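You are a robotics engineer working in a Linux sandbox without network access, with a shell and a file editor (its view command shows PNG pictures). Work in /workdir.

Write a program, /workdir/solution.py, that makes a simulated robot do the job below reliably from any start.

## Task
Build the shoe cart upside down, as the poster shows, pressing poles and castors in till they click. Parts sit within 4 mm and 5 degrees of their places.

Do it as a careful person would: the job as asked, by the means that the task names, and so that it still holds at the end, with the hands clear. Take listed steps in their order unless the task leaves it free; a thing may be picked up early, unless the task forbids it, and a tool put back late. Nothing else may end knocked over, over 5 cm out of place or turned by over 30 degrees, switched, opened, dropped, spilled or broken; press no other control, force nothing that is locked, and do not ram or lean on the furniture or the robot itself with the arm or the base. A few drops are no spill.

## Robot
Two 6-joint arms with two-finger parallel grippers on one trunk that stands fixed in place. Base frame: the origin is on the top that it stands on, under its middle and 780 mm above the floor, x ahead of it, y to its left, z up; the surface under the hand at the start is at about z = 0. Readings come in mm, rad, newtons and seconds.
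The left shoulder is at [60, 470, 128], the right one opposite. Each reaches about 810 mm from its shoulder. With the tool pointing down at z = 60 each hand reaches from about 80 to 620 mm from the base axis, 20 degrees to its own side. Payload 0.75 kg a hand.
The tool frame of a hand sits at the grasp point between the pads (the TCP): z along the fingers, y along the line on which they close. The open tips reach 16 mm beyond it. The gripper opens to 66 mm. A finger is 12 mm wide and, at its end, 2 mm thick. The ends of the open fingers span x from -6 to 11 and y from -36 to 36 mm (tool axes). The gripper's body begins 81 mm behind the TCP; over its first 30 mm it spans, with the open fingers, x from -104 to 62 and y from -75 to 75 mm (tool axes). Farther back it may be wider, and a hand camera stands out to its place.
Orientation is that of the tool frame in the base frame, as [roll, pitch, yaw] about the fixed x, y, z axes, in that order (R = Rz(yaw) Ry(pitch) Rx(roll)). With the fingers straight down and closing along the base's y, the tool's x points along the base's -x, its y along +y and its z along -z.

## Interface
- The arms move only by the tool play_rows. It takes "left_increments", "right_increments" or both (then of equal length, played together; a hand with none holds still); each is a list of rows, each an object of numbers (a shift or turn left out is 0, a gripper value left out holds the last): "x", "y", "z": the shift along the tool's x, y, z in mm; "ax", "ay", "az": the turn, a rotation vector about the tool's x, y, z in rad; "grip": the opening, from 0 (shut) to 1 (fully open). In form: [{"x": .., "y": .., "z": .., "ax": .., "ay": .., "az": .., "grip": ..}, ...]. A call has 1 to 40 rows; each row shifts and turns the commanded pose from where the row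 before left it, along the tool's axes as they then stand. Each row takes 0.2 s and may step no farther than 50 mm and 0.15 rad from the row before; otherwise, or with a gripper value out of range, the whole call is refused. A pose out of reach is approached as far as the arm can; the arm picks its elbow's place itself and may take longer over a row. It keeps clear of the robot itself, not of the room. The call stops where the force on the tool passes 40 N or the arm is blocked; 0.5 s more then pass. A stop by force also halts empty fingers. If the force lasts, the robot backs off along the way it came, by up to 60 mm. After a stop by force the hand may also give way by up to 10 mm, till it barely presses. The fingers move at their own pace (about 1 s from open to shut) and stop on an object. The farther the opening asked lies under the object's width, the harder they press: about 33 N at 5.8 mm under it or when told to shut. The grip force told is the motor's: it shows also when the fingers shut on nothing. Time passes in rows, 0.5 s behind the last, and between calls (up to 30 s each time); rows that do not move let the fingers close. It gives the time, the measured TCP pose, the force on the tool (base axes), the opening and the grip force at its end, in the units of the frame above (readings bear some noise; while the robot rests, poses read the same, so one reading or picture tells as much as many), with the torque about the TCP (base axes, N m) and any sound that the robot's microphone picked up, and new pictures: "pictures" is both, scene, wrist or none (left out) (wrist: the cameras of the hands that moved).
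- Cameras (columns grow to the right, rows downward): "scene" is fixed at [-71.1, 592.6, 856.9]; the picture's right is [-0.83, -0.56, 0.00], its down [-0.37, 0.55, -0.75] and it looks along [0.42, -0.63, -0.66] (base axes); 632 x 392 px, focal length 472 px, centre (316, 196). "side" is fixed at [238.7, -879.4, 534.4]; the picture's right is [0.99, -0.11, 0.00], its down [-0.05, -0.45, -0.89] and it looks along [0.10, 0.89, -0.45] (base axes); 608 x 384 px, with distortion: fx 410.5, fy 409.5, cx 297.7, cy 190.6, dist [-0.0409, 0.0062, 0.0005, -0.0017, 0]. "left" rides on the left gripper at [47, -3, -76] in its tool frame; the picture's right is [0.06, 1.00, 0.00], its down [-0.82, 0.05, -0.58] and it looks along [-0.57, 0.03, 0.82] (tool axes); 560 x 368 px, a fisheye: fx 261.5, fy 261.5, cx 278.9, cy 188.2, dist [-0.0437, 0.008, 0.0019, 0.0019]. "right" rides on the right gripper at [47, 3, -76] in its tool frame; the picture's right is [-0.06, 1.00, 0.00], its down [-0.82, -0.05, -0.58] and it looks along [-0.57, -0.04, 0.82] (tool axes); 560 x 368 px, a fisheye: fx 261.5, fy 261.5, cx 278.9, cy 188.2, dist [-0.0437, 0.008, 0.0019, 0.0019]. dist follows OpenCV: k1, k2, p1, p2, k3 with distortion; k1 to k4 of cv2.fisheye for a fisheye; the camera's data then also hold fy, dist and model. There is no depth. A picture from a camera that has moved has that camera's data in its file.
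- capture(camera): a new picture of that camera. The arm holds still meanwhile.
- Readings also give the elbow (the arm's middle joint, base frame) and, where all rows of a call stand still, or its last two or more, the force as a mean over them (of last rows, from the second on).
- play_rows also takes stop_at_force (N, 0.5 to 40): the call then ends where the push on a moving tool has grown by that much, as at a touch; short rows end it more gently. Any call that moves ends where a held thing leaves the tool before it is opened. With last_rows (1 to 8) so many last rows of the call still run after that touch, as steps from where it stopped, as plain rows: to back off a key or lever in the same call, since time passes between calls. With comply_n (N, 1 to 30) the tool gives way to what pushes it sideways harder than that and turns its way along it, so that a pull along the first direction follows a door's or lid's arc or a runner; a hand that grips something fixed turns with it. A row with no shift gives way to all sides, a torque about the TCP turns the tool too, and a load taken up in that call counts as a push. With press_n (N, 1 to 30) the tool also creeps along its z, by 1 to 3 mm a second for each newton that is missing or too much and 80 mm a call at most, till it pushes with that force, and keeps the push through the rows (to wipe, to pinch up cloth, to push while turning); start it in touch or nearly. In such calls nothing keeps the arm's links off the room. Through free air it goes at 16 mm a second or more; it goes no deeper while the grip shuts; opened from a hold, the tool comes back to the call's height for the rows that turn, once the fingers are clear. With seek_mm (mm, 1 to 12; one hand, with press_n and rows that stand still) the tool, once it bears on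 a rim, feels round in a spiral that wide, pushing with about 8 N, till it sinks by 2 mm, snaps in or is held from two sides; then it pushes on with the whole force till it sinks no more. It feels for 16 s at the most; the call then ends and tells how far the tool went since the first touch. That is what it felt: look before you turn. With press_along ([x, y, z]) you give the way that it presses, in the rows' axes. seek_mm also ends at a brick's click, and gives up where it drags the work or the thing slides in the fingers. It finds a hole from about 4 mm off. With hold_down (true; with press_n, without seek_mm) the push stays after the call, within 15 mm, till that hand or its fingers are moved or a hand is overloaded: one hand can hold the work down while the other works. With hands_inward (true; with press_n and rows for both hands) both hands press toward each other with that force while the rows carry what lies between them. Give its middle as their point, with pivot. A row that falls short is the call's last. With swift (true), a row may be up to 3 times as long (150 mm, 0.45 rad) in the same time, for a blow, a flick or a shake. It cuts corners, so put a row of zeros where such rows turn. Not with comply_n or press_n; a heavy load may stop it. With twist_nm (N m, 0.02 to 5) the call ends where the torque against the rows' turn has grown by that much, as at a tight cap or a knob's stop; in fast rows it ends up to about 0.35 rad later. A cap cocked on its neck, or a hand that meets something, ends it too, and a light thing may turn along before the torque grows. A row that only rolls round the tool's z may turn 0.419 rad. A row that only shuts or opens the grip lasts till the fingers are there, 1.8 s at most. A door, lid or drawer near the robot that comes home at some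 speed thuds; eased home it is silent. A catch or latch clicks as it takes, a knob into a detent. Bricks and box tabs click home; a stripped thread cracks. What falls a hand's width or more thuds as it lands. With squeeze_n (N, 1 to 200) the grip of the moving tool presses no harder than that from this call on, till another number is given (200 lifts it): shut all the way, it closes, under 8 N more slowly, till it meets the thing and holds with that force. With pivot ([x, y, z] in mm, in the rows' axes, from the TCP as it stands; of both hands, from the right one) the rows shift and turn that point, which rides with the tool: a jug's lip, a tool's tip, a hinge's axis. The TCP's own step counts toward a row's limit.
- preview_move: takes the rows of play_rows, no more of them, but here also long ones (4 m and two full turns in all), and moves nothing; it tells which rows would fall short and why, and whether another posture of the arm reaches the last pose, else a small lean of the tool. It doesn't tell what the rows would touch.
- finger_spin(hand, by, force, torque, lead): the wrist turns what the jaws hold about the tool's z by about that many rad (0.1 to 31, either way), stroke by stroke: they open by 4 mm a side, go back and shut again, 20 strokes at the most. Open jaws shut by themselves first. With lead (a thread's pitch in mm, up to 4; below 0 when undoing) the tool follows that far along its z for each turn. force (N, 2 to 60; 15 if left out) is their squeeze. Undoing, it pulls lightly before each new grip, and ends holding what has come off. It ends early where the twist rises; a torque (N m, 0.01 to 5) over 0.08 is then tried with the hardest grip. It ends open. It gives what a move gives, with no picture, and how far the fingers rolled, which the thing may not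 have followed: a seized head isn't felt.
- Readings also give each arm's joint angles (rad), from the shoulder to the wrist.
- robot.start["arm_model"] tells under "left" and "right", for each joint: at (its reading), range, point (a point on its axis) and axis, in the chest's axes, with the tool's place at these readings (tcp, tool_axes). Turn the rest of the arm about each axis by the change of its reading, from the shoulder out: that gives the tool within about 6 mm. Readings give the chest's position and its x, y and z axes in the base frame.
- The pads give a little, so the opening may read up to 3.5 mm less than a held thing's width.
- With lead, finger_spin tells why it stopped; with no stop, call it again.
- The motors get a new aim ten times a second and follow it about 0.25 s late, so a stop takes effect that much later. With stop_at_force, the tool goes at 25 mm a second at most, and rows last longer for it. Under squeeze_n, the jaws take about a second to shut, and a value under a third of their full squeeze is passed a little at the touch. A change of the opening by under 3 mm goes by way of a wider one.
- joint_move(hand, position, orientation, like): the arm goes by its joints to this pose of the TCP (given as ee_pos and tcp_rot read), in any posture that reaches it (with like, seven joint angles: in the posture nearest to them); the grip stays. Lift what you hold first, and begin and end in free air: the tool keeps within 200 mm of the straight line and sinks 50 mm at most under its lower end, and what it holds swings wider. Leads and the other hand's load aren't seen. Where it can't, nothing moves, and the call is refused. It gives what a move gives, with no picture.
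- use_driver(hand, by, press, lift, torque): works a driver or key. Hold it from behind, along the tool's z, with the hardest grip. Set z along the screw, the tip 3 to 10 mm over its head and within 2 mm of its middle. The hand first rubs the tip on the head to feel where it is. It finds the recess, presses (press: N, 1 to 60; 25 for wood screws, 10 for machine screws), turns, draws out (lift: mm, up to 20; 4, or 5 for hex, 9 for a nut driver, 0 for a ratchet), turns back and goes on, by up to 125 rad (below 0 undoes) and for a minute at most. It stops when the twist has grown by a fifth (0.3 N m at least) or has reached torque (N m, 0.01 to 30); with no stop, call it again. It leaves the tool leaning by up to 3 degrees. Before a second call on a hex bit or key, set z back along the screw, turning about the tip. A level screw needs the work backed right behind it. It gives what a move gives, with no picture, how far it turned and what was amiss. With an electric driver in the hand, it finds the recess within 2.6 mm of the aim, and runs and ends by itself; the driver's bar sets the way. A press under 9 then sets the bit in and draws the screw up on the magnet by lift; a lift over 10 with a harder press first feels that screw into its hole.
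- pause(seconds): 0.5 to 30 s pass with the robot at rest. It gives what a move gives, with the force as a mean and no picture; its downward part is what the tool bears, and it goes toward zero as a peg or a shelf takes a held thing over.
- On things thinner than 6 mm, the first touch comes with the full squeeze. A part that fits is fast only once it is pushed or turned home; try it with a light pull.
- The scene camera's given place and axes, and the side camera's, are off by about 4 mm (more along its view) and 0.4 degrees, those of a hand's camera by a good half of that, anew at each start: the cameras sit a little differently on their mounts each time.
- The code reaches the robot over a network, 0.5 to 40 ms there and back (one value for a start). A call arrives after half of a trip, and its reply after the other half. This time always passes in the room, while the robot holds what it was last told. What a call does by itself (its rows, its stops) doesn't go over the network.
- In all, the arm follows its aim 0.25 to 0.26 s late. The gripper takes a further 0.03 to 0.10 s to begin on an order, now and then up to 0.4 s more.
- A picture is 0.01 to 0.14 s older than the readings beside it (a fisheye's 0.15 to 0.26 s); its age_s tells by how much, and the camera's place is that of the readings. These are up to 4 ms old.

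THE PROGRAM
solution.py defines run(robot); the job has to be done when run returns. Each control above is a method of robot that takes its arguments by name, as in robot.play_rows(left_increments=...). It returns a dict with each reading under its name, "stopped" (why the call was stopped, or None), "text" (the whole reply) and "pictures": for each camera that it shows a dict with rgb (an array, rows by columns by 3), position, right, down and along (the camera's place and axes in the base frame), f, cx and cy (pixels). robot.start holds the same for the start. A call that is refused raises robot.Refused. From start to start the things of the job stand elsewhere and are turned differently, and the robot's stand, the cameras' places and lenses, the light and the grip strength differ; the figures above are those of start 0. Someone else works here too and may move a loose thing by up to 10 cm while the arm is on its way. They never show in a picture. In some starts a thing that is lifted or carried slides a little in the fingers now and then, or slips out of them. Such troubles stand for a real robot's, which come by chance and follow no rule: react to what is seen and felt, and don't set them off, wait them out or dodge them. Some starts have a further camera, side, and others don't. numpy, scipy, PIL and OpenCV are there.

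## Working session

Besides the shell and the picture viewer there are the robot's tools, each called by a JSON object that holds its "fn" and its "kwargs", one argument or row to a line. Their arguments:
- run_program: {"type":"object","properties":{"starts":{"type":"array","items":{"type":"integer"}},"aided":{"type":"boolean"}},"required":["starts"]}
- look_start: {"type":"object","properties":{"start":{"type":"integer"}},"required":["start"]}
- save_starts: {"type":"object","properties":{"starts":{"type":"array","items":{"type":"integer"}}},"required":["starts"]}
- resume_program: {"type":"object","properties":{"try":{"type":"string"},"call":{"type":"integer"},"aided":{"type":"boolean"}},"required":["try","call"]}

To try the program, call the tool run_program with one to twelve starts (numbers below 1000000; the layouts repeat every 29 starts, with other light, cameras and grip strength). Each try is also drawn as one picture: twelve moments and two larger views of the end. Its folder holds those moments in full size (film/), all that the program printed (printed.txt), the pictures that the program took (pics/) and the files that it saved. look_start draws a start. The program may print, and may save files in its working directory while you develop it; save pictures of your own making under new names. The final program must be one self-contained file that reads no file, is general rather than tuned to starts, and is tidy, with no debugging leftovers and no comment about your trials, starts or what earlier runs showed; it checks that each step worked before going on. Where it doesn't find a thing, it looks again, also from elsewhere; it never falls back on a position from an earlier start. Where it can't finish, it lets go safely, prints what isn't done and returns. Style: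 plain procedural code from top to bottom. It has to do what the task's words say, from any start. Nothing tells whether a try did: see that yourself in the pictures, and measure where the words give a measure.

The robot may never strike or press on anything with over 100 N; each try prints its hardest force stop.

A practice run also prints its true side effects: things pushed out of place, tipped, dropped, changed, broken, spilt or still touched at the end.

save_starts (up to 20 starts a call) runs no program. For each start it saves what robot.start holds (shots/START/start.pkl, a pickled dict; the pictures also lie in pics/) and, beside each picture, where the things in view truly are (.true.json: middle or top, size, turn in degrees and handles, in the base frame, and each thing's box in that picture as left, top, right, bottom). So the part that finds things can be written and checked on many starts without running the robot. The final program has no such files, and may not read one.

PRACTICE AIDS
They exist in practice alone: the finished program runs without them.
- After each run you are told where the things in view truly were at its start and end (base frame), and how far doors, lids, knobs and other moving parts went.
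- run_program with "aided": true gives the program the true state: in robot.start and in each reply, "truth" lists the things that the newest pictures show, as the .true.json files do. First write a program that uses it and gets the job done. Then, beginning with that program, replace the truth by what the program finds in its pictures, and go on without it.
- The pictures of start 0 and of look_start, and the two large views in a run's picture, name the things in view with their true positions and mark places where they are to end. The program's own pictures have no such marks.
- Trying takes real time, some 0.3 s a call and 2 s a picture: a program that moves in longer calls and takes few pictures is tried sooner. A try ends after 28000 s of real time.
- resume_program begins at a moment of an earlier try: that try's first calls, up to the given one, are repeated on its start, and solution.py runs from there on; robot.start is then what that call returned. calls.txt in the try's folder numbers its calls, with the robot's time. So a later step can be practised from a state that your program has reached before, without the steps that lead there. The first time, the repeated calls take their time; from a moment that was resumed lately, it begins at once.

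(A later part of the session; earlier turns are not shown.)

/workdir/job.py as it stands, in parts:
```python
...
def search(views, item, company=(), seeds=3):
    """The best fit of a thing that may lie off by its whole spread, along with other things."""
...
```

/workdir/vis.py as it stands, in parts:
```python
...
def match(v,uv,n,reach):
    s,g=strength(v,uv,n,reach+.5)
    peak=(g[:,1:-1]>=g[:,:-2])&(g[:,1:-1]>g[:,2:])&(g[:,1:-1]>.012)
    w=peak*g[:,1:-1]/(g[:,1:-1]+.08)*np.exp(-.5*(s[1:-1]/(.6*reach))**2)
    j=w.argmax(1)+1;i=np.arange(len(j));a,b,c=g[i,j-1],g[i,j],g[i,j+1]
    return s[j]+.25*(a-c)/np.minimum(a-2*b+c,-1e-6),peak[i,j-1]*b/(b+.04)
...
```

```bash
cd /workdir; wc runs/027_start*/out.txt; cat runs/027_start12/out.txt | cut -c1-260 | head -150
```

```text
   272   4053  21803 runs/027_start10/out.txt
   257   3922  21215 runs/027_start12/out.txt
   144   1933  10470 runs/027_start17/out.txt
   240   3531  19387 runs/027_start21/out.txt
   322   4489  24531 runs/027_start25/out.txt
   283   4157  22663 runs/027_start3/out.txt
   291   4088  22535 runs/027_start4/out.txt
   159   2274  12290 runs/027_start6/out.txt
  1968  28447 154894 total
[2 2s] > find_shelves
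[6 16s] < find_shelves white [387.5   3.6   0. ] 0.53 blue [382.9 269.1  -0.8] | true [385.0, 270.0, 17.0] y0 t0 mine [383.  269.1  16.2]
[6 16s] > calibrate
[45 188s] < calibrate white [383.6   8.1   4.2] 0.89 blue [380.9 271.6  -0.1] | true [385.0, 270.0, 17.0] y0 t0 mine [380.9 271.7  16.9]
[45 188s] > survey ('pole', 'castor', 'sleeve')
[64 247s]  > inspect castor [ 599.8 -133.    35.6]
[70 285s]  < inspect v23 [ 597.2 -172.2    3.1] 0.96 0.32
[70 288s] < survey v23 ['white shelf@[384.   9.  21.]', 'blue shelf@[381. 272.  17.]', 'pole@[ 346. -324.   29.]', 'pole@[ 348. -362.   31.]', 'pole@[ 342. -244.   29.]', 'pole@[ 345. -284.   30.]', 'rack@[ 347. -303.   29.]', 'castor@[ 206. -152.   56.]', 'ca
[70 288s] > uncover_white
[70 288s] < uncover_white white [383.6   8.1   4.2] 0.89 blue [380.9 271.6  -0.1] | true [385.0, 270.0, 17.0] y0 t0 mine [380.9 271.7  16.9]
[70 291s] > inspect castor [ 217.5 -151.3   61.9]
[79 332s] < inspect v26 [ 204.5 -153.8   12.8] 0.84 0.08
[79 332s] > inspect castor [ 302.2 -145.6   60.9]
[91 380s] < inspect v30 [ 295.4 -147.9   11.2] 0.83 0.04
[91 380s] > inspect castor [ 529.6 -160.4   20.4]
[97 403s] < inspect v32 [ 571.1 -184.8   15.1] 0.77 0.13
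[97 403s] > fit_next pole [0, 1, 2, 3]
[97 405s]  > pick pole@[ 345. -284.   30.] right w16 [ -4.   0. 175.] z[1. 0. 0.]
[101 419s]   locate v33 0.79 0.79 [ 0.6 -1.7 62.   0.   0.6 -0.1]
[106 427s]   locate v34 0.79 0.79 [-1.4  1.7 37.5  0.2  0.3 -0.1]
[107 430s]   arrived [ 0.1 -0.9 -1.2  0.   0.   0.1]
[108 433s]   < grasp right 14.0 | true [340.0, -285.0, 28.0] y-87 t90 mine [ 348.9 -282.6   31.5]
[111 443s]   < look_in_hand v35 0.77 [ 3.6  0.6 -1.2 -0.2 -0.4 -0.2] gap 14.0
[111 443s]  < pick gap 14.0
[111 443s]  > insert pole right 0 w16 [ -5.  -1. 179.] z[ 1. -0. -0.]
[117 481s]   < sight v37 off [-1.2  0.6 28. ] tilt [ 0.3 -0.1] local [-1.8 -1.6  0.9] doubt 0.58 sc [0.71, 0.45] | true [549.0, 118.0, 214.0] y-60 t2 mine [545.9 119.4 217.1]
[124 513s]   < poise off [0.7 0.5 6.9] tilt [-0.4 -0.2]
[127 519s]   < sight v39 off [-2.8  0.9  1.5] tilt [0.2 0.1] local [-0.6 -2.3  4.8] doubt 0.52 sc [0.6, 0.45] | true [548.0, 117.0, 189.0] y-59 t2 mine [544.9 118.5 194.5]
[139 577s]   < poise off [-1.   4.6 14.3] tilt [-0.5 -1.5]
[142 583s]   < sight v41 off [-1.   4.1 12.5] tilt [-0.8 -1.6] local [ 0.2 -0.9  2.6] doubt 0.12 sc [0.66, 0.43] | true [548.0, 118.0, 199.0] y-60 t1 mine [545.1 118.9 203.3]
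[154 629s]   < poise off [-0.4  2.   8.4] tilt [-0.2 -1.5]
[160 656s]    HEARD ['heard: snap']
[161 663s]   < press height -0.59 [1.6 1.3] F [-3.4 -5.6 -2. ] 26.0/6 26.0/4 17.4/0 15.9/1 1.8/2 -0.6/8 1.4/-2
[163 668s]  < insert white [383.6   7.8   4.2] 0.83 | true [389.0, 9.0, 21.0] y0 t2 mine [383.6   8.5  21.2]
[163 668s] CHECKPOINT state_163.pkl
[163 668s] < fit_next None
[163 668s] > fit_next pole [1, 2, 3]
[163 669s]  > pick pole@[ 346. -324.   29.] right w16 [ -4.   0. 140.] z[1. 0. 0.]
[168 690s]   locate v42 0.78 0.78 [ 2.8 -3.  61.5  0.2 -0.1  0.1]
[171 695s]   locate v43 0.78 0.78 [-0.7  1.2 38.8  0.1 -0.1 -0.4]
[172 698s]   arrived [ 0.8 -0.6 -0.4 -0.1 -0.  -0.2]
[173 701s]   < grasp right 13.8 | true [342.0, -325.0, 28.0] y-86 t90 mine [ 349.3 -323.4   31. ]
[176 710s]   < look_in_hand v44 0.77 [ 0.3  0.5 -0.5 -0.1  0.2 -0.3] gap 13.7
[176 710s]  < pick gap 13.7
[176 711s]  > insert pole right 1 w16 [ -5.  -1. 140.] z[ 1. -0.  0.]
[183 761s]   < sight v46 off [ 4.5 -3.6 27.1] tilt [ 0.3 -0. ] local [-1.6  1.8  1.4] doubt 0.26 sc [0.62, 0.56] | true [560.0, -89.0, 222.0] y-16 t2 mine [554.7 -84.1 224.8]
[190 785s]   < poise off [0.5 0.2 7. ] tilt [-0.5 -0.4]
[193 792s]   < sight v48 off [-2.   4.   5.4] tilt [-0.8 -0.6] local [ 1.9 -0.9 -0.4] doubt 0.74 sc [0.52, 0.55] | true [549.0, -83.0, 199.0] y-15 t3 mine [548.7 -82.  201.2]
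[195 800s]   < poise off [ 0.5 -0.   7.5] tilt [-0.9 -0.6]
[204 830s]    HEARD ['heard: snap']
[205 834s]   < press height 2.48 [-2.   1.9] F [ 0.7  0.  -2.3] 25.7/3 19.6/0 15.9/2 13.1/2 9.1/2 4.8/2 2.6/2 3.3/3 2.5/6 2.5/-2
[207 838s]  < insert white [384.2   7.6   4.3] 0.84 | true [389.0, 8.0, 21.0] y-1 t2 mine [384.2   8.3  21.2]
[207 838s] CHECKPOINT state_207.pkl
[207 838s] < fit_next None
[207 838s] > fit_next pole [2, 3]
[207 839s]  > pick pole@[ 342. -244.   29.] right w16 [ -4.   0. 141.] z[ 0.9  0.  -0.3]
[212 869s]   locate v49 0.78 0.78 [ 6.  -1.  60.8  0.6  1.3  0.4]
[217 878s]   locate v50 0.78 0.78 [ 0.7  2.8 39.  -0.   0.1 -0.4]
[218 881s]   arrived [ 0.6 -0.5 -0.9  0.1 -0.1  0.2]
[219 885s]   < grasp right 14.0 | true [337.0, -244.0, 28.0] y-87 t90 mine [ 346.6 -245.    29.9]
[222 896s]   < look_in_hand v51 0.77 [ 1.   0.5 -0.3 -0.6 -0.3 -0. ] gap 14.0
[222 896s]  < pick gap 14.0
[222 896s]  > insert pole right 2 w16 [ -4.  -0. 142.] z[ 0.9 -0.  -0.3]
[228 943s]   < sight v53 off [-4.6  0.1 28.2] tilt [ 0.2 -0.7] local [6.4 0.9 2.2] doubt 0.2 sc [0.49, 0.61] | true [220.0, 118.0, 215.0] y14 t2 mine [218.6 114.2 218.3]
[241 990s]   < poise off [3.3 1.5 7.8] tilt [-1.  -0.9]
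[244 996s]   < sight v55 off [ 6.3 -0.3  3.5] tilt [-1.5 -0.5] local [4.4 1.5 3.6] doubt 0.02 sc [0.55, 0.55] | true [224.0, 117.0, 191.0] y15 t3 mine [223. 114. 195.]
[250 1023s]   < poise off [0.1 0.8 8.7] tilt [-1.9 -0.9]
[253 1028s]   < sight v57 off [-0.4  0.9  6. ] tilt [-1.8 -0.9] local [4.8 1.5 5. ] doubt 0.15 sc [0.45, 0.52] | true [217.0, 117.0, 194.0] y16 t3 mine [215.9 114.3 198.8]
[254 1031s]   < poise off [0.7 0.7 6.5] tilt [-0.7 -0.6]
[260 1054s]   < press height 23.21 [-1.3  3.8] F [0.5 0.  0. ] 25.2/-0 23.2/2 24.3/11 23.4/12 23.2/15 23.2/0
[264 1064s]   < sight v59 off [ 2.3 -1.2 15.7] tilt [-0.3 -0.3] local [ 2.6  3.5 -3.4] doubt 0.14 sc [0.47, 0.62] | true [224.0, 118.0, 203.0] y16 t2 mine [220.3 116.  200.2]
[274 1103s]   < poise off [1.5 1.5 9.4] tilt [0.  0.2]
[277 1109s]   < sight v61 off [1.3 2.  4.1] tilt [-0.1  0.5] local [3.1 2.1 1. ] doubt 0.07 sc [0.5, 0.59] | true [221.0, 122.0, 191.0] y16 t3 mine [220.2 119.5 192.8]
[289 1160s]   < poise off [-1.4 -0.2  7.8] tilt [-0.2  0.2]
[295 1185s]    HEARD ['heard: snap']
[296 1191s]   < press height -0.65 [-0.8  0.1] F [ 1.3  0.4 -2.1] 27.3/2 27.3/4 26.4/5 25.8/9 4.8/1 -0.7/10 -0.4/-2
[298 1196s]  < insert white [385.1   8.2   4.2] 0.59 | true [391.0, 7.0, 21.0] y-1 t2 mine [385.1   8.9  21.2]
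[298 1196s] CHECKPOINT state_298.pkl
[298 1196s] < fit_next None
[298 1196s] > fit_next pole [3]
[298 1196s]  > pick pole@[ 348. -362.   31.] right w16 [ -4.   0. 140.] z[1. 0. 0.]
[303 1225s]   locate v62 0.78 0.77 [ 0.5 -0.9 62.6  0.1 -0.6  0.6]
[310 1236s]   locate v63 0.78 0.78 [ 1.5  2.2 39.  -0.  -0.7 -1.6]
[311 1239s]   arrived [ 0.1  0.3 -1.7 -0.1  0.3  0.1]
[312 1241s]   < grasp right 14.3 | true [345.0, -364.0, 28.0] y-86 t90 mine [ 349.9 -362.4   32.5]
[315 1251s]   < look_in_hand v64 0.78 [ 0.6  0.6 -2.5  0.3  0.6 -0.4] gap 14.3
[315 1251s]  < pick gap 14.3
[315 1251s]  > insert pole right 3 w16 [ -7.  -1. 141.] z[1. 0. 0.]
[321 1288s]   < sight v66 off [-4.2 -1.3 28.5] tilt [-0.2  0.2] local [ 4.5  0.6 -2. ] doubt 0.72 sc [0.59, 0.62] | true [220.0, -84.0, 223.0] y-75 t3 mine [219.4 -86.1 222.4]
[334 1318s]   < poise off [-0.3  1.4  6.6] tilt [ 0.3 -1.2]
[337 1324s]   < sight v68 off [-0.7 -1.2  4.2] tilt [ 0.6 -0.9] local [ 4.6  2.3 -0.4] doubt 0.28 sc [0.64, 0.49] | true [226.0, -88.0, 199.0] y-76 t2 mine [225.2 -88.1 199.8]
[341 1336s]   < poise off [-0.8  1.1  7.5] tilt [ 0.8 -1.4]
[350 1361s]    HEARD ['heard: snap']
[351 1364s]   < press height -5.81 [0.3 0.9] F [-0.6 -0.9  1.1] 21.1/1 14.9/0 12.2/2 8.9/1 4.5/2 -0.2/3 -1.5/5 -3.8/6 -5.8/5 -5.8/1
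[353 1369s]  < insert white [386.5   8.9   4.2] 0.62 | true [394.0, 11.0, 21.0] y-1 t2 mine [386.5   9.6  21.2]
[353 1369s] CHECKPOINT state_353.pkl
[353 1369s] < fit_next None
[353 1369s] > fit_blue_shelf
[353 1369s]  > move_by_rim 78.0
[353 1369s]   > take_shelf 29
[359 1400s]    locate v69 0.67 0.67 [-1.3 -0.9 65.7  0.2  0.   1.3]
[362 1406s]    locate v70 0.62 0.62 [-7.6  0.9 43.4 -1.6 -0.4 -0.9]
[365 1411s]    locate v71 0.65 0.65 [ 4.7 -1.6 31.  -0.3  0.2  0.8]
[367 1418s]    arrived [ 0.3 -1.1 -8.6  0.7 -0.6  0. ]
[368 1422s]    < grasp left 18.7 | true [386.0, 269.0, 17.0] y0 t0 mine [388.2 271.8  20.1]
[368 1422s]   < take_shelf gap 18.7 | true [386.0, 269.0, 17.0] y0 t0 mine [388.2 271.8  20.1]
[371 1471s]  < move_by_rim
[373 1480s]  < plan_turning [  -3. -101.   12.] [[336.0, 296.0, 319.0], [340.0, 366.0, 327.0], [335.0, 358.0, 324.0], [333.0, 378.0, 352.0], [325.0, 374.0, 387.0], [398.0, 122.0, 371.0]]
[373 1480s]  > take_shelf 46
[378 1506s]   locate v72 0.7 0.69 [-7.3 -3.8 43.7 -1.   0.3 -0.1]
[381 1512s]   locate v73 0.68 0.65 [-2.1 -1.7 40.1 -0.1 -0.2  0.7]
[382 1516s]   arrived [ 0.7 -0.3 -2.8 -0.2  0.4  0.1]
[383 1518s]   < grasp left 22.7 | true [392.0, 174.0, 116.0] y-2 t78 mine [390.3 176.1 118.3]
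[383 1518s]  < take_shelf gap 22.7 | true [392.0, 174.0, 116.0] y-2 t78 mine [390.3 176.1 118.3]
[386 1578s]  > lower_shelf
[392 1609s]   < shelf_in_cart v75 [-1.   6.6 93.5 -1.3  1.1  0.7] [0.73, 0.73] | true [397.0, 14.0, 382.0] y179 t1 mine [393.8  21.  381.6]
[401 1641s]   < poise off [-5.   1.3 13.2] tilt [-1.3  0.9]
[406 1665s]   < shelf_in_cart v77 [ 3.2  0.5 54.  -0.6  0.9 -0.2] [0.63, 0.67] | true [391.0, 22.0, 341.0] y179 t2 mine [389.9  26.2 342. ]
[418 1709s]   < poise off [-3.9  1.3 12.1] tilt [-1.3  0.7]
[423 1731s]   < shelf_in_cart v79 [ 3.3 -2.9 56.3  0.2  0.7  0.3] [0.65, 0.69] | true [391.0, 24.0, 344.0] y179 t2 mine [389.9  29.8 344.2]
[435 1776s]   < poise off [-6.3  2.  10.4] tilt [-0.7  0.7]
[444 1812s]   < press height -0.5 [-1.  -0.9] F [ 0.3 -0.4 -3.6] 42.4/-4 40.2/-2 38.8/-2 30.3/-2 21.7/-0 13.3/-1 2.9/-1 -0.5/2 -0.2/-4
[446 1817s]   < shelf_in_cart v80 [ 0.  -0.5  1.4 -0.  -0.2 -0. ] [0.69, 0.75] | true [395.0, 20.0, 290.0] y179 t2 mine [393.5  25.4 289.4]
[450 1826s]   < shelf_in_cart v81 [ 0.7 -1.8 -0.1 -0.1  0.  -0.4] [0.69, 0.72] | true [395.0, 20.0, 288.0] y179 t2 mine [392.7  26.7 287.8]
[450 1826s]  < lower_shelf white [393.9  15.4   3.1] -1.12 blue [393.4  24.4 271. ] | true [395.0, 20.0, 288.0] y179 t2 mine [393.4  24.9 288. ]
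[450 1826s] < fit_blue_shelf white [393.9  15.4   3.1] -1.12 blue [393.4  24.4 271. ] | true [395.0, 20.0, 288.0] y179 t2 mine [393.4  24.9 288. ]
[450 1826s] > fit_next sleeve [0, 1, 2, 3]
[450 1829s]  > pick sleeve@[ 248. -215.   30.] right w22 [-4.  0. 33.] z[ 0.5  0.  -0.9]
[457 1860s]   locate v82 0.68 0.68 [ 4.3  0.9 61.8  0.1 -2.4 -0.2]
[464 1871s]   locate v83 0.67 0.65 [ 2.4 -1.3 37.6  0.4 -1.  -0.3]
[465 1874s]   arrived [-1.5  0.2 -0.3 -0.3  0.1  0.4]
[466 1876s]   < grasp right 21.5 | true [246.0, -214.0, 25.0] y92 t0 mine [ 249.  -217.3   28.2]
[469 1885s]   < look_in_hand v84 0.53 [ 0.1  0.7 -2.2  0.4 -1.3  0.2] gap 21.5
[469 1885s]  < pick gap 21.5
[469 1885s]  > hand_over sleeve right 4.07
[474 1902s]   < look_in_hand v85 0.52 [-0.3  0.9 -1.4  0.6 -1.2  0.3] gap 21.5
[477 1917s]   locate v86 0.51 0.52 [-3.6 -0.4 65.  -0.4  0.6  0.9]
[484 1937s]   locate v87 0.55 0.55 [ 0.9  1.6 38.3 -0.2 -0.3  0.3]
[485 1942s]   arrived [ 1.3 -0.1 -0.8  0.1 -0.   0.1]
[486 1945s]   < grasp left 21.3 | true [264.0, -11.0, 417.0] y132 t66 mine [264.3 -10.2 421.3]
[491 1957s]   < look_in_hand v88 0.68 [ 3.2 -0.1 -0.6  0.4 -0.8  0.5] gap 21.3
[491 1957s]  > insert sleeve left 0 w22 [-0. -9.  6.] z[-0.   0.8  0.6]
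[499 2013s]   < sight v90 off [ 5.3  3.9 31.3] tilt [0.2 0.7] local [-2.9 -5.4 -0.1] doubt 0.77 sc [0.75, 0.59] | true [568.0, 124.0, 364.0] y86 t177 mine [563.9 124.3 364.2]
[506 2035s]   < poise off [-1.3  0.4  4.8] tilt [-0.6  0.3]
[509 2041s]   < sight v92 off [-6.3 -5.   2.7] tilt [-0.2 -0.2] local [2.2 0.7 0.8] doubt 0.09 sc [0.62, 0.59] | true [557.0, 114.0, 335.0] y86 t177 mine [557.2 120.4 336.7]
[521 2095s]   < poise off [-1.2  1.9 11.9] tilt [-1.1  0.3]
[524 2102s]   < sight v94 off [-1.   1.4  8.5] tilt [-1.5  0.7] local [1.7 0.7 1.3] doubt 0.65 sc [0.59, 0.58] | true [561.0, 122.0, 341.0] y86 t176 mine [561.8 127.1 342.7]
[536 2155s]   < poise off [-2.1  0.2 11.8] tilt [-2.1  0.6]
[542 2178s]   < press height -1.2 [ 0.1 -1.9] F [-2.2  1.6  0.5] 9.6/-1 7.5/2 6.8/2 2.9/3 -1.2/3 0.5/0
[546 2187s]   < is_seen v95 True 0.91 | true [564.0, 118.0, 319.0] y85 t178 mine [562.1 124.2 319. ]
```

```bash
cd /workdir; cat runs/027_start12/out.txt | cut -c1-240 | tail -n +151; cat runs/027_start12/calls.txt | tail -5
```

```text
[546 2187s]  < insert white [394.4  15.6   3.1] -1.14 | true [395.0, 11.0, 21.0] y-2 t2 mine [394.4  16.2  20.1]
[546 2187s] CHECKPOINT state_546.pkl
[546 2187s] < fit_next None
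[546 2187s] > fit_next sleeve [1, 2, 3]
[546 2188s]  > pick sleeve@[ 549. -216.   13.] right w22 [-8.  0. 17.] z[1. 0. 0.]
[552 2209s]   locate v96 0.66 0.64 [ 4.1 -0.2 58.9  0.1  0.3  0.7]
[563 2231s]   locate v97 0.65 0.65 [-0.9 -1.1 39.5  0.1  0.8 -1. ]
[564 2235s]   arrived [-0.1  1.2  0.4 -0.1 -0.2  0.4]
[565 2237s]   < grasp right 21.8 | true [548.0, -217.0, 11.0] y-92 t90 mine [ 548.  -214.2   13.4]
[568 2247s]   < look_in_hand v98 0.51 [-2.6  0.5  1.  -0.   0.6  0.5] gap 21.8
[568 2247s]  < pick gap 21.8
[568 2247s]  > insert sleeve right 1 w22 [-7. -0. 14.] z[ 1. -0.  0.]
[576 2295s]   < sight v100 off [ 1.5  4.3 27.5] tilt [ 0.7 -0.9] local [-0.  -5.2 -0.8] doubt 0.25 sc [0.56, 0.54] | true [560.0, -78.0, 367.0] y-19 t2 mine [559.5 -78.1 366.4]
[581 2311s]   < poise off [-1.4 -0.6  5.2] tilt [-1.3  0.2]
[584 2318s]   < sight v102 off [-1.3  0.3  1.8] tilt [-1.   1.5] local [-0.7 -4.   1.5] doubt 0.53 sc [0.51, 0.53] | true [556.0, -83.0, 341.0] y-19 t4 mine [555.7 -80.9 343.2]
[586 2329s]   < poise off [-2.6 -0.7  7.7] tilt [ 0.3 -0.5]
[589 2336s]   < sight v104 off [-3.1  0.   6.4] tilt [0.7 0.4] local [-0.4 -4.1  1.7] doubt 0.36 sc [0.55, 0.54] | true [555.0, -83.0, 346.0] y-19 t2 mine [554.6 -81.4 347.9]
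[601 2380s]   < poise off [-2.5 -0.8  2.5] tilt [1.  0.7]
[607 2399s]   < press height -1.06 [-1.   0.9] F [-2.4 -0.7 -2.1] 10.4/1 7.7/3 3.8/2 1.4/3 -1.1/4 -1.1/-2
[611 2407s]   < is_seen v105 True 0.83 | true [559.0, -85.0, 326.0] y-22 t2 mine [557.4 -80.3 325.8]
[611 2407s]  < insert white [394.3  14.4   3.2] -1.41 | true [395.0, 11.0, 21.0] y-2 t2 mine [394.2  15.   20.2]
[611 2407s] CHECKPOINT state_611.pkl
[611 2407s] < fit_next None
[611 2407s] > fit_next sleeve [2, 3]
[611 2408s]  > pick sleeve@[ 425. -184.   30.] right w22 [-7.  0. 31.] z[ 0.8  0.  -0.6]
[616 2430s]   locate v106 0.69 0.69 [ 0.4 -3.8 63.5  0.4 -0.8 -0.8]
[619 2437s]   locate v107 0.66 0.65 [ 1.9 -0.6 34.9 -0.3 -0.  -0. ]
[620 2439s]   arrived [ 0.6 -0.2  0.8 -0.1 -0.1 -0.2]
[621 2443s]   < grasp right 21.6 | true [426.0, -186.0, 25.0] y76 t0 mine [ 427.2 -185.7   25.6]
[624 2452s]   < look_in_hand v108 0.7 [ 1.   0.2  2.  -0.3 -0.9 -0.3] gap 21.6
[624 2452s]  < pick gap 21.6
[624 2452s]  > insert sleeve right 2 w22 [-5.  0. 29.] z[ 0.8  0.  -0.6]
[631 2486s]   < sight v110 off [ 0.9  6.  28.9] tilt [1.  0.3] local [-1.5 -3.9 -0.8] doubt 0.28 sc [0.5, 0.48] | true [234.0, 135.0, 361.0] y45 t2 mine [229.8 134.  360.2]
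[644 2536s]   < poise off [-1.7 -1.3 10.9] tilt [-0.3 -1.1]
[647 2544s]   < sight v112 off [-2.7 -2.7  7.1] tilt [1.4 1.9] local [-1.2 -4.9  3.5] doubt 0.06 sc [0.46, 0.38] | true [230.0, 127.0, 340.0] y45 t1 mine [226.4 124.2 343. ]
[660 2589s]   < poise off [-0.1 -2.  10.6] tilt [-0.7 -0.9]
[665 2613s]   < press height 10.79 [ 2.5 -0.8] F [-0.8 -3.2 -3.1] 12.5/1 12.5/2 11.8/2 10.8/5 12.1/-3
[669 2623s]   < sight v114 off [ 4.5 -2.3 19.5] tilt [-2.7 -3.7] local [-1.5 -0.6 -0. ] doubt 0.85 sc [0.57, 0.4] | true [237.0, 128.0, 352.0] y45 t5 mine [232.  127.4 351.7]
[674 2644s]   < poise off [-0.8 -3.5  9.5] tilt [ 0.1 -0.8]
[677 2651s]   < sight v116 off [-3.6 -3.1  7.5] tilt [0.4 0.6] local [ 1.2 -1.   1.7] doubt 0.3 sc [0.6, 0.44] | true [230.0, 128.0, 340.0] y45 t1 mine [227.7 127.3 341.5]
[681 2667s]   < poise off [ 0.1 -1.8  6.8] tilt [0.2 0.8]
[684 2687s]   < press height -2.41 [-1.7  1.6] F [-0.3 -4.8 -3.8] 5.9/-1 -2.4/2 -1.1/-4
[688 2697s]   < is_seen v117 True 0.75 | true [235.0, 131.0, 319.0] y43 t2 mine [230.4 130.  318.2]
[688 2697s]  < insert white [394.6  14.1   3.2] -1.4 | true [396.0, 12.0, 21.0] y-2 t2 mine [394.6  14.7  20.2]
[688 2697s] CHECKPOINT state_688.pkl
[688 2697s] < fit_next None
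[688 2697s] > fit_next sleeve [3]
[688 2698s]  > pick sleeve@[ 377. -195.   31.] right w22 [-4.  0. 24.] z[ 0.5  0.  -0.9]
[693 2723s]   locate v118 0.64 0.64 [ 5.2  0.7 59.9 -0.5  0.   0.2]
[700 2736s]   locate v119 0.63 0.63 [ 1.6  1.4 39.4  0.3 -0.8  0.1]
[701 2739s]   arrived [ 0.1 -0.1  1.1  0.1 -0.1  0.1]
[702 2744s]   < grasp right 21.7 | true [377.0, -194.0, 25.0] y-86 t0 mine [ 380.  -194.5   24.9]
[705 2754s]   < look_in_hand v120 0.59 [ 2.5  0.6 -2.8 -0.2 -3.5  0.4] gap 21.7
[705 2754s]  < pick gap 21.7
[705 2754s]  > insert sleeve right 3 w22 [-7.  1. 25.] z[ 0.6  0.  -0.8]
[712 2792s]   < sight v122 off [-2.1  1.7 31.2] tilt [ 0.3 -0.4] local [ 0.7  0.8 -2.5] doubt 0.34 sc [0.6, 0.46] | true [225.0, -69.0, 371.0] y136 t1 mine [224.1 -68.6 367.5]
[717 2809s]   < poise off [-1.3 -3.1  6.6] tilt [ 0.1 -0.9]
[720 2815s]   < sight v124 off [ 0.5 -5.4  2.9] tilt [ 0.9 -0.6] local [-1.7  2.5  1.1] doubt 0.2 sc [0.57, 0.43] | true [227.0, -77.0, 343.0] y136 t1 mine [224.4 -75.  343. ]
[732 2854s]   < poise off [ 0.3 -5.   9.7] tilt [ 0.9 -1.7]
[735 2860s]   < sight v126 off [-3.  -3.3  9.8] tilt [-0.4 -2.2] local [1.9 0.8 1.1] doubt 0.38 sc [0.63, 0.45] | true [223.0, -76.0, 349.0] y136 t2 mine [224.1 -74.8 349.9]
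[745 2891s]   < poise off [-1.2 -1.9  5.1] tilt [-0.3 -1.7]
[750 2910s]   < press height 4.91 [-2.6 -1.3] F [-0.4 -2.3 -3. ] 10.0/1 6.5/3 6.3/5 4.9/1 4.9/-3
[754 2919s]   < is_seen v127 True 0.75 | true [228.0, -74.0, 326.0] y138 t2 mine [226.1 -72.3 324.9]
[754 2919s]  < insert white [395.2  14.3   3.2] -1.38 | true [397.0, 11.0, 21.0] y-2 t2 mine [395.2  14.9  20.2]
[754 2919s] CHECKPOINT state_754.pkl
[754 2919s] < fit_next None
[754 2919s] > fit_next castor [0, 1, 2, 3]
[754 2925s]  > pick castor@[ 290. -147.   51.] right w43 [15. -1. 51.] z[-0.5  0.2 -0.9]
[759 2955s]   locate v128 0.67 0.67 [-0.1  6.  53.3 -0.8 -1.2  0. ]
[766 2971s]   locate v129 0.65 0.54 [ 0.1 -0.9 40.1 -0.5  1.4 -0.7]
[767 2974s]   arrived [ 0.9 -1.6 -0.8  0.   0.   0.3]
[768 2981s]   < grasp right 41.2 | true [299.0, -147.0, 36.0] y-86 t1 mine [ 294.7 -144.    39. ]
[771 2992s]   < look_in_hand v130 0.66 [ 4.9  2.  -2.5 -0.7  0.1  0.9] gap 41.2
[771 2992s]  < pick gap 41.2
[771 2992s]  > hand_over castor right 4.69
[777 3029s]   < look_in_hand v131 0.69 [ 5.   2.2 -2.6 -0.6 -0.   1. ] gap 41.2
[780 3047s]   locate v132 0.62 0.63 [ 4.  -5.1 56.5  1.4 -5.4  1.7]
[787 3063s]   locate v133 0.6 0.59 [ 2.6  2.2 39.1 -0.   2.9 -0.2]
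[788 3068s]   arrived [-0.   0.2  0.6  0.2 -0.3  0. ]
[789 3071s]   < grasp left 34.2 | true [168.0, 92.0, 383.0] y175 t48 mine [169.4 101.9 394.8]
[794 3085s]   < look_in_hand v134 0.62 [ 1.9  0.5 -1.2  0.5  2.3  0.3] gap 34.2
[794 3085s]  > insert castor left 0 w35 [-2. -1. 45.] z[0.8 0.  0.5]
[802 3136s]   < sight v136 off [ 0.6  0.9 34.8] tilt [0.  1.2] local [-1.1 -2.5 -2.1] doubt 0.0 sc [0.54, 0.67] | true [568.0, 110.0, 393.0] y177 t4 mine [562.5 123.5 392.2]
[809 3158s]   < poise off [-2.2  1.   8.6] tilt [-0.4  0.2]
[812 3163s]   < sight v138 off [-4.2 -4.8  5.3] tilt [-0.5  2.3] local [0.7 1.  0.2] doubt 0.29 sc [0.62, 0.61] | true [562.0, 103.0, 363.0] y177 t2 mine [559.4 120.9 365. ]
[825 3213s]   < poise off [-0.1  1.   2.9] tilt [-0.4  0.1]
[828 3220s]   < sight v140 off [-0.7  0.5  2.7] tilt [-0.3 -1.3] local [ 1.7  2.1 -0.4] doubt 0.3 sc [0.57, 0.54] | true [566.0, 108.0, 359.0] y177 t0 mine [564.1 125.6 361.7]
[840 3286s]   < poise off [-4.4 -0.2  7. ] tilt [-0.5 -1.5]
[846 3313s]    HEARD ['heard: snap']
[847 3319s]   < press height 0.28 [-1.  0.] F [ 3.5 -2.3  1.8] 12.9/1 9.9/1 5.4/1 1.5/2 1.9/5 0.3/9 0.0/2
[849 3325s]  < insert white [395.7  14.9   3.2] -1.31 | true [397.0, 11.0, 21.0] y-2 t2 mine [395.7  15.5  20.2]
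[849 3325s] CHECKPOINT state_849.pkl
[849 3325s] < fit_next None
[849 3325s] > fit_next castor [1, 2, 3]
[849 3328s]  > pick castor@[ 602. -143.   30.] right w35 [ 0.  0. 47.] z[ 1.   0.  -0.2]
[855 3364s]   locate v141 0.66 0.66 [ 1.4  1.5 56.  -1.7  0.9 -1.1]
[862 3381s]   locate v142 0.62 0.59 [-5.   2.3 37.8 -0.9  0.9  1.2]
[865 3387s]   locate v143 0.61 0.6 [ 4.1 -2.3 35.7  1.3  2.  -0.5]
[869 3398s]   arrived [ 1.  -1.8  0.5  0.3  0.1  0.2]
[870 3401s]   < grasp right 34.6 | true [599.0, -154.0, 8.0] y-6 t52 mine [ 599.2 -151.7   16.5]
[873 3413s]   < look_in_hand v144 0.56 [ 3.7  0.4  3.3 -0.1  5.3  1.7] gap 34.6
[873 3413s]  < pick gap 34.6
[873 3413s]  > insert castor right 1 w35 [ 4. -1. 50.] z[ 1.  -0.  -0.1]
[879 3452s]   < sight v146 off [-3.2  5.3 36.7] tilt [0.4 0.9] local [ 0.9 -4.  -2.6] doubt 0.42 sc [0.59, 0.52] | true [563.0, -67.0, 402.0] y-32 t3 mine [556.8 -75.3 400.3]
[890 3495s]   < poise off [-1.5 -1.8  7. ] tilt [ 0.1 -0.8]
[893 3502s]   < sight v148 off [-0.3 -1.4  2.4] tilt [-0.6 -1.5] local [ 0.1 -4.3  1.9] doubt 0.52 sc [0.6, 0.57] | true [565.0, -75.0, 367.0] y-32 t2 mine [558.3 -84.3 370.7]
[905 3568s]   < poise off [-1.7 -0.1  7.8] tilt [-1.4 -1.9]
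908 1419.7 s play_rows
909 1420.9 s play_rows
910 1421.6 s play_rows
911 1422.8 s play_rows
912 1423.5 s play_rows
```

```bash
cd /workdir; cat > rep.py <<'E'
import sys,re,glob
"""stats of a run's logs: calls by activity, presses"""
run=sys.argv[1]
import collections
for f in sorted(glob.glob(f'runs/{run}_start*/out.txt')):
    L=open(f).read().split('\n');print('==',f)
    kind=None;out=[]
    for l in L:
        m=re.match(r'\[(\d+) (\d+)s\] *(.*)',l)
        if not m: continue
        c,t,s=int(m[1]),int(m[2]),m[3]
        if s.startswith('> insert'): kind=s.split()[2:5];n=0;c0=c;res=[]
        if s.startswith('> lower_shelf'): kind=['blue'];n=0;c0=c;res=[]
        if s.startswith('< sight') or s.startswith('< shelf_in'): res.append('s')
        if s.startswith('< press'): res.append('P%.0f'%float(s.split()[3]))
        if s.startswith('HEARD'): res.append('!')
        if s.startswith('STOPPED') and kind: res.append('STOP')
        if s.startswith('< insert') or s.startswith('! insert') or s.startswith('< lower_shelf')or s.startswith('! lower_shelf'):
            w=re.search(r'true \[(.*?)\]',s)
            print('  ',' '.join(kind),c-c0,''.join(res),'FAIL' if s[0]=='!' else w[1] if w else '');kind=None
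E
python rep.py 027
```

```text
== runs/027_start10/out.txt
   pole right 0 57 ssss!P-0 337.0, 3.0, 17.0
   pole right 1 30 ss!P1 341.0, 1.0, 17.0
   pole right 2 69 sssP27ss!P0 342.0, 0.0, 17.0
   pole right 3 45 ssss!P-2 345.0, 1.0, 17.0
   blue 76 ssssP0ss 346.0, 2.0, 285.0
   sleeve left 0 41 sssP6 346.0, 2.0, 17.0
   sleeve right 1 38 ssP-1 346.0, 3.0, 17.0
   sleeve right 2 37 ssP0 347.0, 3.0, 17.0
   sleeve right 3 23 ssP1 347.0, 3.0, 17.0
   castor left 0 61 sssP-46s FAIL
   castor left 0 7  FAIL
   castor left 0 17 s FAIL
== runs/027_start12/out.txt
   pole right 0 52 sss!P-1 389.0, 9.0, 21.0
   pole right 1 31 ss!P2 389.0, 8.0, 21.0
   pole right 2 76 sssP23ss!P-1 391.0, 7.0, 21.0
   pole right 3 38 ss!P-6 394.0, 11.0, 21.0
   blue 64 sssP-0ss 395.0, 20.0, 288.0
   sleeve left 0 55 sssP-1 395.0, 11.0, 21.0
   sleeve right 1 43 sssP-1 395.0, 11.0, 21.0
   sleeve right 2 64 ssP11ssP-2 396.0, 12.0, 21.0
   sleeve right 3 49 sssP5 397.0, 11.0, 21.0
   castor left 0 55 sss!P0 397.0, 11.0, 21.0
== runs/027_start17/out.txt
   pole right 0 41 sss!P-0 338.0, 56.0, 17.0
   pole right 1 44 ss!P-0 343.0, 51.0, 17.0
   pole right 2 35 ss!P1 346.0, 51.0, 17.0
   pole right 3 41 ss!P-1 350.0, 53.0, 17.0
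== runs/027_start21/out.txt
   pole left 0 41 ss!P1 389.0, 110.0, 17.0
   pole right 1 26 ss!P0 391.0, 109.0, 17.0
   pole right 2 41 ss!P-3 394.0, 110.0, 17.0
   pole right 3 46 sss!P-0 395.0, 109.0, 17.0
   blue 73 sssP0ss 395.0, 113.0, 285.0
   sleeve left 0 29 ssP0 396.0, 114.0, 17.0
   sleeve right 1 145 ssssP19ssssP12s FAIL
== runs/027_start25/out.txt
   pole left 0 52 sss!P5 386.0, 53.0, 17.0
   pole right 1 67 ssP23sss!P0 389.0, 51.0, 17.0
   pole right 2 29 ss!P2 393.0, 51.0, 17.0
   pole right 3 47 ss!P0 394.0, 52.0, 17.0
   blue 39 ssP1ss 394.0, 51.0, 285.0
   sleeve left 0 38 sssP-0 394.0, 51.0, 17.0
   sleeve right 1 36 ssP-0 394.0, 51.0, 17.0
   sleeve right 2 31 ssP-1 394.0, 51.0, 17.0
   sleeve right 3 29 ssP-3 394.0, 51.0, 17.0
== runs/027_start3/out.txt
   pole right 0 26 ss!P2 388.0, 1.0, 17.0
   pole right 1 35 ss!P1 392.0, -3.0, 17.0
   pole right 2 80 sssP27ss!P2 392.0, -3.0, 17.0
   pole right 3 48 ssss!P0 397.0, -1.0, 17.0
   blue 60 ssP50ssP1ss 399.0, 0.0, 285.0
   sleeve left 0 37 sssP-1 400.0, 0.0, 17.0
   sleeve right 1 6  FAIL
   sleeve right 1 65 ssssP0 399.0, 0.0, 17.0
   sleeve right 2 44 ssP-1 404.0, -5.0, 17.0
== runs/027_start4/out.txt
   pole left 0 62 sss!P-0 385.0, 114.0, 17.0
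   pole right 1 32 ss!P0 387.0, 112.0, 17.0
   pole right 2 41 ss!P1 391.0, 114.0, 17.0
   pole right 3 41 ss!P-1 397.0, 115.0, 17.0
   blue 60 sssP-0ss 397.0, 116.0, 285.0
   sleeve left 0 51 sssP6 398.0, 116.0, 17.0
   sleeve right 1 37 sssP-1 398.0, 116.0, 17.0
   sleeve left 2 42 ssP-2 398.0, 116.0, 17.0
   sleeve right 3 36 ssP-1 398.0, 117.0, 17.0
== runs/027_start6/out.txt
   pole right 0 87 ssssSTOP FAIL
   pole right 0 7  FAIL
   pole left 0 42 sss!P1 388.0, 8.0, 17.0
   pole right 1 42 ss!P1 391.0, 5.0, 17.0
   pole right 2 35 ss!P-1 393.0, 4.0, 17.0
   pole right 3 45 ss!P-1 397.0, 7.0, 17.0
```

```bash
cd /workdir; sed -n '/fit_next castor/,$p' runs/027_start10/out.txt | cut -c1-230; echo ======; sed -n '/fit_next castor/,$p' runs/027_start4/out.txt | cut -c1-230; echo =====; sed -n '/fit_next castor/,$p' runs/027_start25/out.txt | cut -c1-230
```

```text
[680 2311s] > fit_next castor [0, 1, 2, 3]
[680 2319s]  > pick castor@[ 291. -173.   55.] right w43 [13. -1. 52.] z[-0.3  0.2 -1. ]
[685 2351s]   locate v124 0.67 0.66 [ 6.5  2.3 57.8 -5.9  0.5 -1.9]
[694 2365s]   locate v125 0.58 0.57 [-2.1  3.6 38.6 -3.7 -2.1 -0.6]
[699 2374s]   locate v126 0.64 0.57 [ 1.3 -0.9 33.1  0.8  2.6  0.4]
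[700 2376s]   arrived [-0.5  0.  -3.2 -0.1  0.1  0.1]
[701 2379s]   < grasp right 43.8 | true [305.0, -169.0, 35.0] y-90 t4 mine [ 297.2 -168.    40.7]
[704 2388s]   < look_in_hand v127 0.65 [ 1.4  0.7 -3.7 -0.7  1.4 -0.3] gap 43.8
[704 2388s]  < pick gap 43.8
[704 2388s]  > hand_over castor right 3.68
[708 2413s]   < look_in_hand v128 0.68 [ 1.5  0.7 -3.8 -0.8  1.2 -0.2] gap 43.8
[711 2426s]   locate v129 0.62 0.62 [ 9.  -4.6 57.8  1.2 -5.1  1.2]
[718 2444s]   locate v130 0.62 0.61 [ 5.7  0.9 39.9 -1.4  2.3 -0.3]
[721 2450s]   locate v131 0.63 0.63 [-1.5 -1.1 30.4  2.3 -2.8 -0.4]
[722 2454s]   arrived [-0.4 -0.5  0.4  0.  -0.   0. ]
[723 2456s]   < grasp left 34.5 | true [245.0, 63.0, 411.0] y162 t63 mine [242.4  70.7 425.1]
[728 2469s]   < look_in_hand v132 0.63 [ 1.   0.1 -2.1  1.3  2.3 -0.7] gap 34.5
[728 2469s]  > insert castor left 0 w35 [-2. -0. 44.] z[0.8 0.  0.5]
[736 2514s]   < sight v134 off [-4.4 -4.3 24.7] tilt [ 0.8 -0.5] local [-0.4  1.6 -1.8] doubt 0.65 sc [0.6, 0.66] | true [508.0, 87.0, 382.0] y177 t1 mine [505.6 100.4 383.8]
[743 2538s]   < poise off [-2.2  1.2  5.3] tilt [0.  0.1]
[746 2546s]   < sight v136 off [-6.  -4.5  1.6] tilt [0.2 0.9] local [2.4 6.  1.3] doubt 0.23 sc [0.54, 0.54] | true [507.0, 88.0, 359.0] y176 t1 mine [506.8 105.2 363.8]
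[752 2573s]   < poise off [-3.8  1.5  8.5] tilt [-0.4  1.2]
[755 2578s]   < sight v138 off [-4.6 -0.1  8.6] tilt [-0.2  1.2] local [2.8 6.2 0.8] doubt 0.13 sc [0.61, 0.59] | true [509.0, 94.0, 365.0] y177 t1 mine [508.4 109.9 370.3]
[757 2588s]   < poise off [-3.8  1.6  9.3] tilt [-0.4  0.9]
[775 2689s]   < press height -46.34 [0.8 1. ] F [-0.5 -0.7 -0.2] 13.0/1 9.1/1 8.1/0 2.2/4 -0.4/7 0.2/8 0.6/13 -1.0/17 -1.0/19 -3.8/21 -4.7/22 -12.0/22 -19.8/23 -44.7/20 -46.7/29 -46.8/30 -46.3/35 -46.1/-0
[779 2706s]   < sight v140 off [-10.8 -15.9  -5. ] tilt [2.8 5.1] local [10.3 22.  11.6] doubt 0.43 sc [0.25, 0.32] | true [524.0, 79.0, 323.0] y166 t119 mine [511.  111.5 367.5]
[786 2733s]   < poise off [-3.4  1.5  7.4] tilt [-0.8  0.4]
[789 2740s]   ! sight the castor or its seat is not seen
[789 2740s]  ! insert the castor or its seat is not seen
[789 2740s] ! fit_next the castor or its seat is not seen
trying again: the castor or its seat is not seen
[790 2745s] > fit_next castor [0, 1, 2, 3]
[790 2745s]  > find_again white shelf
[793 2759s]  < find_again [343.2  12.2   4.1]
[793 2762s]  > insert castor left 0 w35 [-1.  3. 49.] z[0.8 0.  0.6]
[800 2805s]   ! sight the castor or its seat is not seen
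[800 2805s]  ! insert the castor or its seat is not seen
[800 2805s] ! fit_next the castor or its seat is not seen
trying again: the castor or its seat is not seen
[801 2809s] > fit_next castor [0, 1, 2, 3]
[801 2809s]  > find_again white shelf
[804 2825s]  < find_again [342.8   8.7  -3.2]
[804 2825s]  > put_down castor
[804 2826s]  ! put_down no place to lay the castor down
[804 2826s] ! fit_next no place to lay the castor down
trying again: no place to lay the castor down
[805 2834s] > fit_next castor [0, 1, 2, 3]
[805 2837s]  > insert castor left 0 w35 [-0.  3. 50.] z[0.9 0.1 0.5]
[812 2874s]   < sight v148 off [ -0.6 -16.2  24.9] tilt [-1.7  8.2] local [1.3 3.7 2.1] doubt 0.16 sc [0.28, 0.27] | true [524.0, 79.0, 323.0] y166 t119 mine [511.3  98.7 382.5]
[819 2897s]   < poise off [-2.4  0.3  5.7] tilt [-0.3  0.3]
[822 2905s]   ! sight the castor or its seat is not seen
[822 2905s]  ! insert the castor or its seat is not seen
[822 2905s] ! fit_next the castor or its seat is not seen
trying again: the castor or its seat is not seen
giving up (fit_next did not work in 4 attempts); not done: the castors
[823 2910s] > finish
[823 2910s]  > put_down castor
[823 2911s]  ! put_down no place to lay the castor down
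no place to lay the castor down
[824 2924s] < finish white [342.8   8.7  -3.2] -0.47 blue [343.8   8.1 264.8] | true [349.0, 5.0, 285.0] y180 t0 mine [343.9   8.1 281.8]
[824 2924s] end
======
[811 2825s] > fit_next castor [0, 1, 2, 3]
[811 2831s]  > pick castor@[517. -20.  18.] right w8 [ 4. -8.  4.] z[-0.4  0.8  0.5]
[816 2863s]  ! pick the castor is not where it was
[816 2863s] ! fit_next the castor is not where it was
trying again: the castor is not where it was
[817 2865s] > fit_next castor [0, 1, 2, 3]
[817 2865s]  > survey ['castor'] [517.4 -19.8  17.7]
[826 2901s]   > inspect castor [527.7 -59.   61.1]
[838 2963s]   < inspect v134 None
[842 2984s]   > inspect castor [ 502.8 -139.4   60. ]
[848 3007s]   < inspect v137 None
[848 3007s]   > inspect castor [542.9 -44.3  41.2]
[854 3031s]   < inspect v139 None
[857 3049s]   > inspect castor [543.8 -33.2  29.1]
[866 3093s]   < inspect v143 [597.3 -18.5  16.3] 0.67 0.05
[866 3093s]  < survey v143 ['white shelf@[395. 117.  14.]', 'blue shelf@[396. 116. 282.]', 'pole@[557.   8. 158.]', 'pole@[234. 225. 159.]', 'pole@[566. 210. 159.]', 'pole@[225.  22. 158.]', 'rack@[ 381. -236.   29.]', 'castor@[ 4
[866 3096s]  > pick castor@[557. -18.  16.] right w43 [15.  5. 48.] z[-0.6 -0.8 -0.3]
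[871 3110s]   locate v144 0.61 0.59 [ 0.8 -2.9 59.1  0.8 -0.1 -0.1]
[878 3122s]   locate v145 0.61 0.59 [-0.9 -4.8 38.   1.4 -0.8 -0.1]
[881 3126s]   locate v146 0.61 0.61 [ 1.8  0.9 31.   0.4  0.4 -0.6]
[882 3131s]   arrived [ 4.2  3.7 -6.7 -0.3  0.9 -0.3]
[885 3141s]   ! grasp the right hand did not get hold of the castor
[885 3141s]  ! pick the right hand did not get hold of the castor
[885 3141s] ! fit_next the right hand did not get hold of the castor
trying again: the right hand did not get hold of the castor
[886 3143s] > fit_next castor [0, 1, 2, 3]
[886 3143s]  > inspect castor [548.7 -27.1  18.2]
[892 3165s]  < inspect v148 [571.4 -10.2  -1. ] 0.74 0.04
[892 3168s]  > pick castor@[559. -42.  21.] right w43 [15. -3. 50.] z[-0.6  0.5 -0.6]
[897 3189s]   locate v149 0.55 0.52 [ 1.   0.5 58.8  2.7  6.   3.1]
[910 3222s]   locate v150 0.47 0.44 [-2.   5.6 37.1  0.1  0.8  1. ]
[921 3248s]   locate v151 0.5 0.47 [ 0.7  1.1 32.8  3.5  1.1  2.5]
[922 3253s]   arrived [ -8.3  -2.2 -10.   -0.2  -1.6  -0.7]
[923 3262s]    STOPPED stopped in row 1 (right hand): the held thing left the tool; the commanded pose is now the measured one
[925 3274s]   ! grasp the right hand did not get hold of the castor
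[925 3274s]  ! pick the right hand did not get hold of the castor
[925 3274s] ! fit_next the right hand did not get hold of the castor
trying again: the right hand did not get hold of the castor
[926 3276s] > fit_next castor [0, 1, 2, 3]
[926 3276s]  > inspect castor [546.5 -39.4  26.7]
[932 3302s]  < inspect v153 [598.9   8.9  11. ] 0.9 0.11
[932 3305s]  > pick castor@[596. -31.  11.] right w43 [14. -5. 49.] z[-0.5  0.8 -0.5]
[936 3331s]   locate v154 0.56 0.56 [ 7.9 -7.8 65.   5.3  1.6  6. ]
[949 3366s]   locate v155 0.57 0.54 [ 0.3  5.8 36.8  1.3 -0.1  2.3]
[952 3372s]   locate v156 0.55 0.55 [ 0.8 -5.2 32.2  2.   0.2  4.3]
[960 3393s]   arrived [ 0.4  1.5  0.2 -0.5  0.  -1.3]
[961 3397s]   < grasp right 38.6 | true [594.0, -28.0, 18.0] y-14 t90 mine [604.  -21.7  13.8]
[964 3406s]   < look_in_hand v157 0.41 [-0.6 -0.7  1.5 -0.1  0.8  0.2] gap 38.6
[964 3406s]  < pick gap 38.6
[964 3406s]  > hand_over castor right 4.44
[968 3425s]   < look_in_hand v158 0.67 [-6.7  2.4  8.9  1.9 -0.  -0.1] gap 38.6
[971 3448s]   locate v159 0.52 0.51 [ 7.9  9.  74.9 -2.3  0.6 -1.5]
[978 3472s]   locate v160 0.46 0.48 [-8.5  3.5 35.3  0.6  2.4  1.8]
[985 3492s]   locate v161 0.54 0.54 [-0.5  2.5 31.4 -2.1 -5.9 -0.8]
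[986 3496s]   arrived [-0.9 -0.2  1.  -0.  -0.  -0.8]
[987 3499s]   < grasp left 34.6 | true [186.0, -193.0, 281.0] y-178 t66 mine [ 178.1 -182.7  275.5]
[992 3514s]   < look_in_hand v162 0.57 [-3.1 -0.8 -1.5 -1.7  8.4 -1.1] gap 34.6
[992 3514s]  > hand_over castor left 5.81
[998 3549s]   < look_in_hand v163 0.54 [-3.7 -0.7 -1.1 -2.3  8.3 -1.9] gap 34.5
[1001 3566s]   locate v164 0.51 0.54 [-7.7  1.  68.8 -0.3 -1.3 -0.1]
[1008 3581s]   locate v165 0.47 0.47 [-0.8  1.9 41.2  0.9 -0.  -0.5]
[1009 3584s]   arrived [ 0.8  1.3 -0.3 -0.   0.3  0.1]
[1010 3586s]   < grasp right 40.6 | true [198.0, -160.0, 344.0] y-141 t55 mine [ 186.1 -153.5  349. ]
[1015 3595s]   < look_in_hand v166 0.52 [ 1.6 -0.2  4.3 -0.6  0.3  0.8] gap 38.9
[1015 3595s]  > hand_over castor right 3.32
=====
[740 2733s] > fit_next castor [0, 1, 2, 3]
[740 2740s]  > pick castor@[ 467. -198.   24.] right w8 [ -0. -10.   9.] z[0. 1. 0.]
[745 2770s]   locate v136 0.61 0.61 [-3.9 -1.7 59.5 -3.9  0.3 -0.4]
[750 2781s]   locate v137 0.6 0.6 [ 4.   0.1 36.8  1.3  0.6 -0.7]
[757 2797s]   locate v138 0.55 0.55 [-3.2 -0.8 28.5  0.4  1.   0.7]
[758 2800s]   arrived [ 1.3 -1.3  0.6  0.1  0.3  0.2]
[761 2809s]   ! grasp the right hand did not get hold of the castor
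[761 2809s]  ! pick the right hand did not get hold of the castor
[761 2809s] ! fit_next the right hand did not get hold of the castor
trying again: the right hand did not get hold of the castor
[762 2812s] > fit_next castor [0, 1, 2, 3]
[762 2812s]  > inspect castor [ 466.2 -181.1   28.7]
[768 2828s]  < inspect v140 [ 505.  -204.    25.4] 0.83 0.31
[768 2831s]  > pick castor@[ 466. -194.   26.] right w43 [12. -6. 46.] z[-0.  1. -0.]
[772 2855s]   locate v141 0.62 0.57 [-1.9 -0.5 64.1  0.6 -0.1 -0.1]
[777 2866s]   locate v142 0.6 0.51 [-0.6  3.6 37.3 -1.1 -3.3  2.5]
[780 2871s]   locate v143 0.6 0.6 [ 1.1 -1.7 34.   0.9 -1.  -1.4]
[781 2874s]   arrived [-0.9 -0.3  1.2  0.   0.3  0.1]
[784 2884s]   ! grasp the right hand did not get hold of the castor
[784 2884s]  ! pick the right hand did not get hold of the castor
[784 2884s] ! fit_next the right hand did not get hold of the castor
trying again: the right hand did not get hold of the castor
[785 2886s] > fit_next castor [0, 1, 2, 3]
[785 2886s]  > inspect castor [ 465.6 -180.6   26.2]
[791 2902s]  < inspect v145 [ 485.5 -203.8   25.8] 0.87 0.31
[791 2905s]  > pick castor@[ 168. -139.   20.] right w43 [12. -6. 46.] z[-0.  1. -0.]
[795 2930s]   locate v146 0.65 0.58 [-2.7  8.2 67.6 -3.5 -3.9 -1.1]
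[802 2941s]   locate v147 0.58 0.57 [-3.2 -5.8 35.8  2.7 -2.  -1.5]
[809 2957s]   locate v148 0.59 0.58 [ 2.6  3.7 30.  -0.1  0.6  0.6]
[811 2962s]   arrived [ 1.   0.5  0.6 -0.1 -0.1  0.5]
[812 2966s]   < grasp right 38.1 | true [182.0, -145.0, 18.0] y132 t90 mine [ 174.1 -157.5   14.5]
[815 2977s]   < look_in_hand v149 0.38 [ -7.7   2.8  -0.5  -1.9 -24.8  -5.4] gap 38.1
[815 2977s]  < pick gap 38.1
[815 2977s]  > hand_over castor right 4.47
[819 3001s]   < look_in_hand v150 0.41 [ -7.4   4.1   0.8   1.6 -35.   -5.7] gap 38.1
[822 3021s]  ! hand_over the left hand does not see the castor
[822 3021s] ! fit_next the left hand does not see the castor
trying again: the left hand does not see the castor
[823 3025s] > fit_next castor [0, 1, 2, 3]
[823 3028s]  > hand_over castor right 10.69
[829 3063s]   < look_in_hand v152 0.39 [ -6.9   4.9  -0.6   3.6 -27.1  -8.4] gap 38.1
[832 3079s]  ! hand_over the left hand does not see the castor
[832 3079s] ! fit_next the left hand does not see the castor
trying again: the left hand does not see the castor
giving up (fit_next did not work in 4 attempts); not done: the castors
[833 3083s] > finish
[835 3097s]  > put_down castor
[839 3124s]  < put_down [ 113.7 -210.6   15. ] [ 0.6 -0.8  0.1]
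[841 3132s] < finish white [391.5  50.    0.6] -1.16 blue [392.2  50.  268.6] | true [394.0, 51.0, 285.0] y179 t0 mine [392.3  50.  285.6]
[841 3132s] end
```

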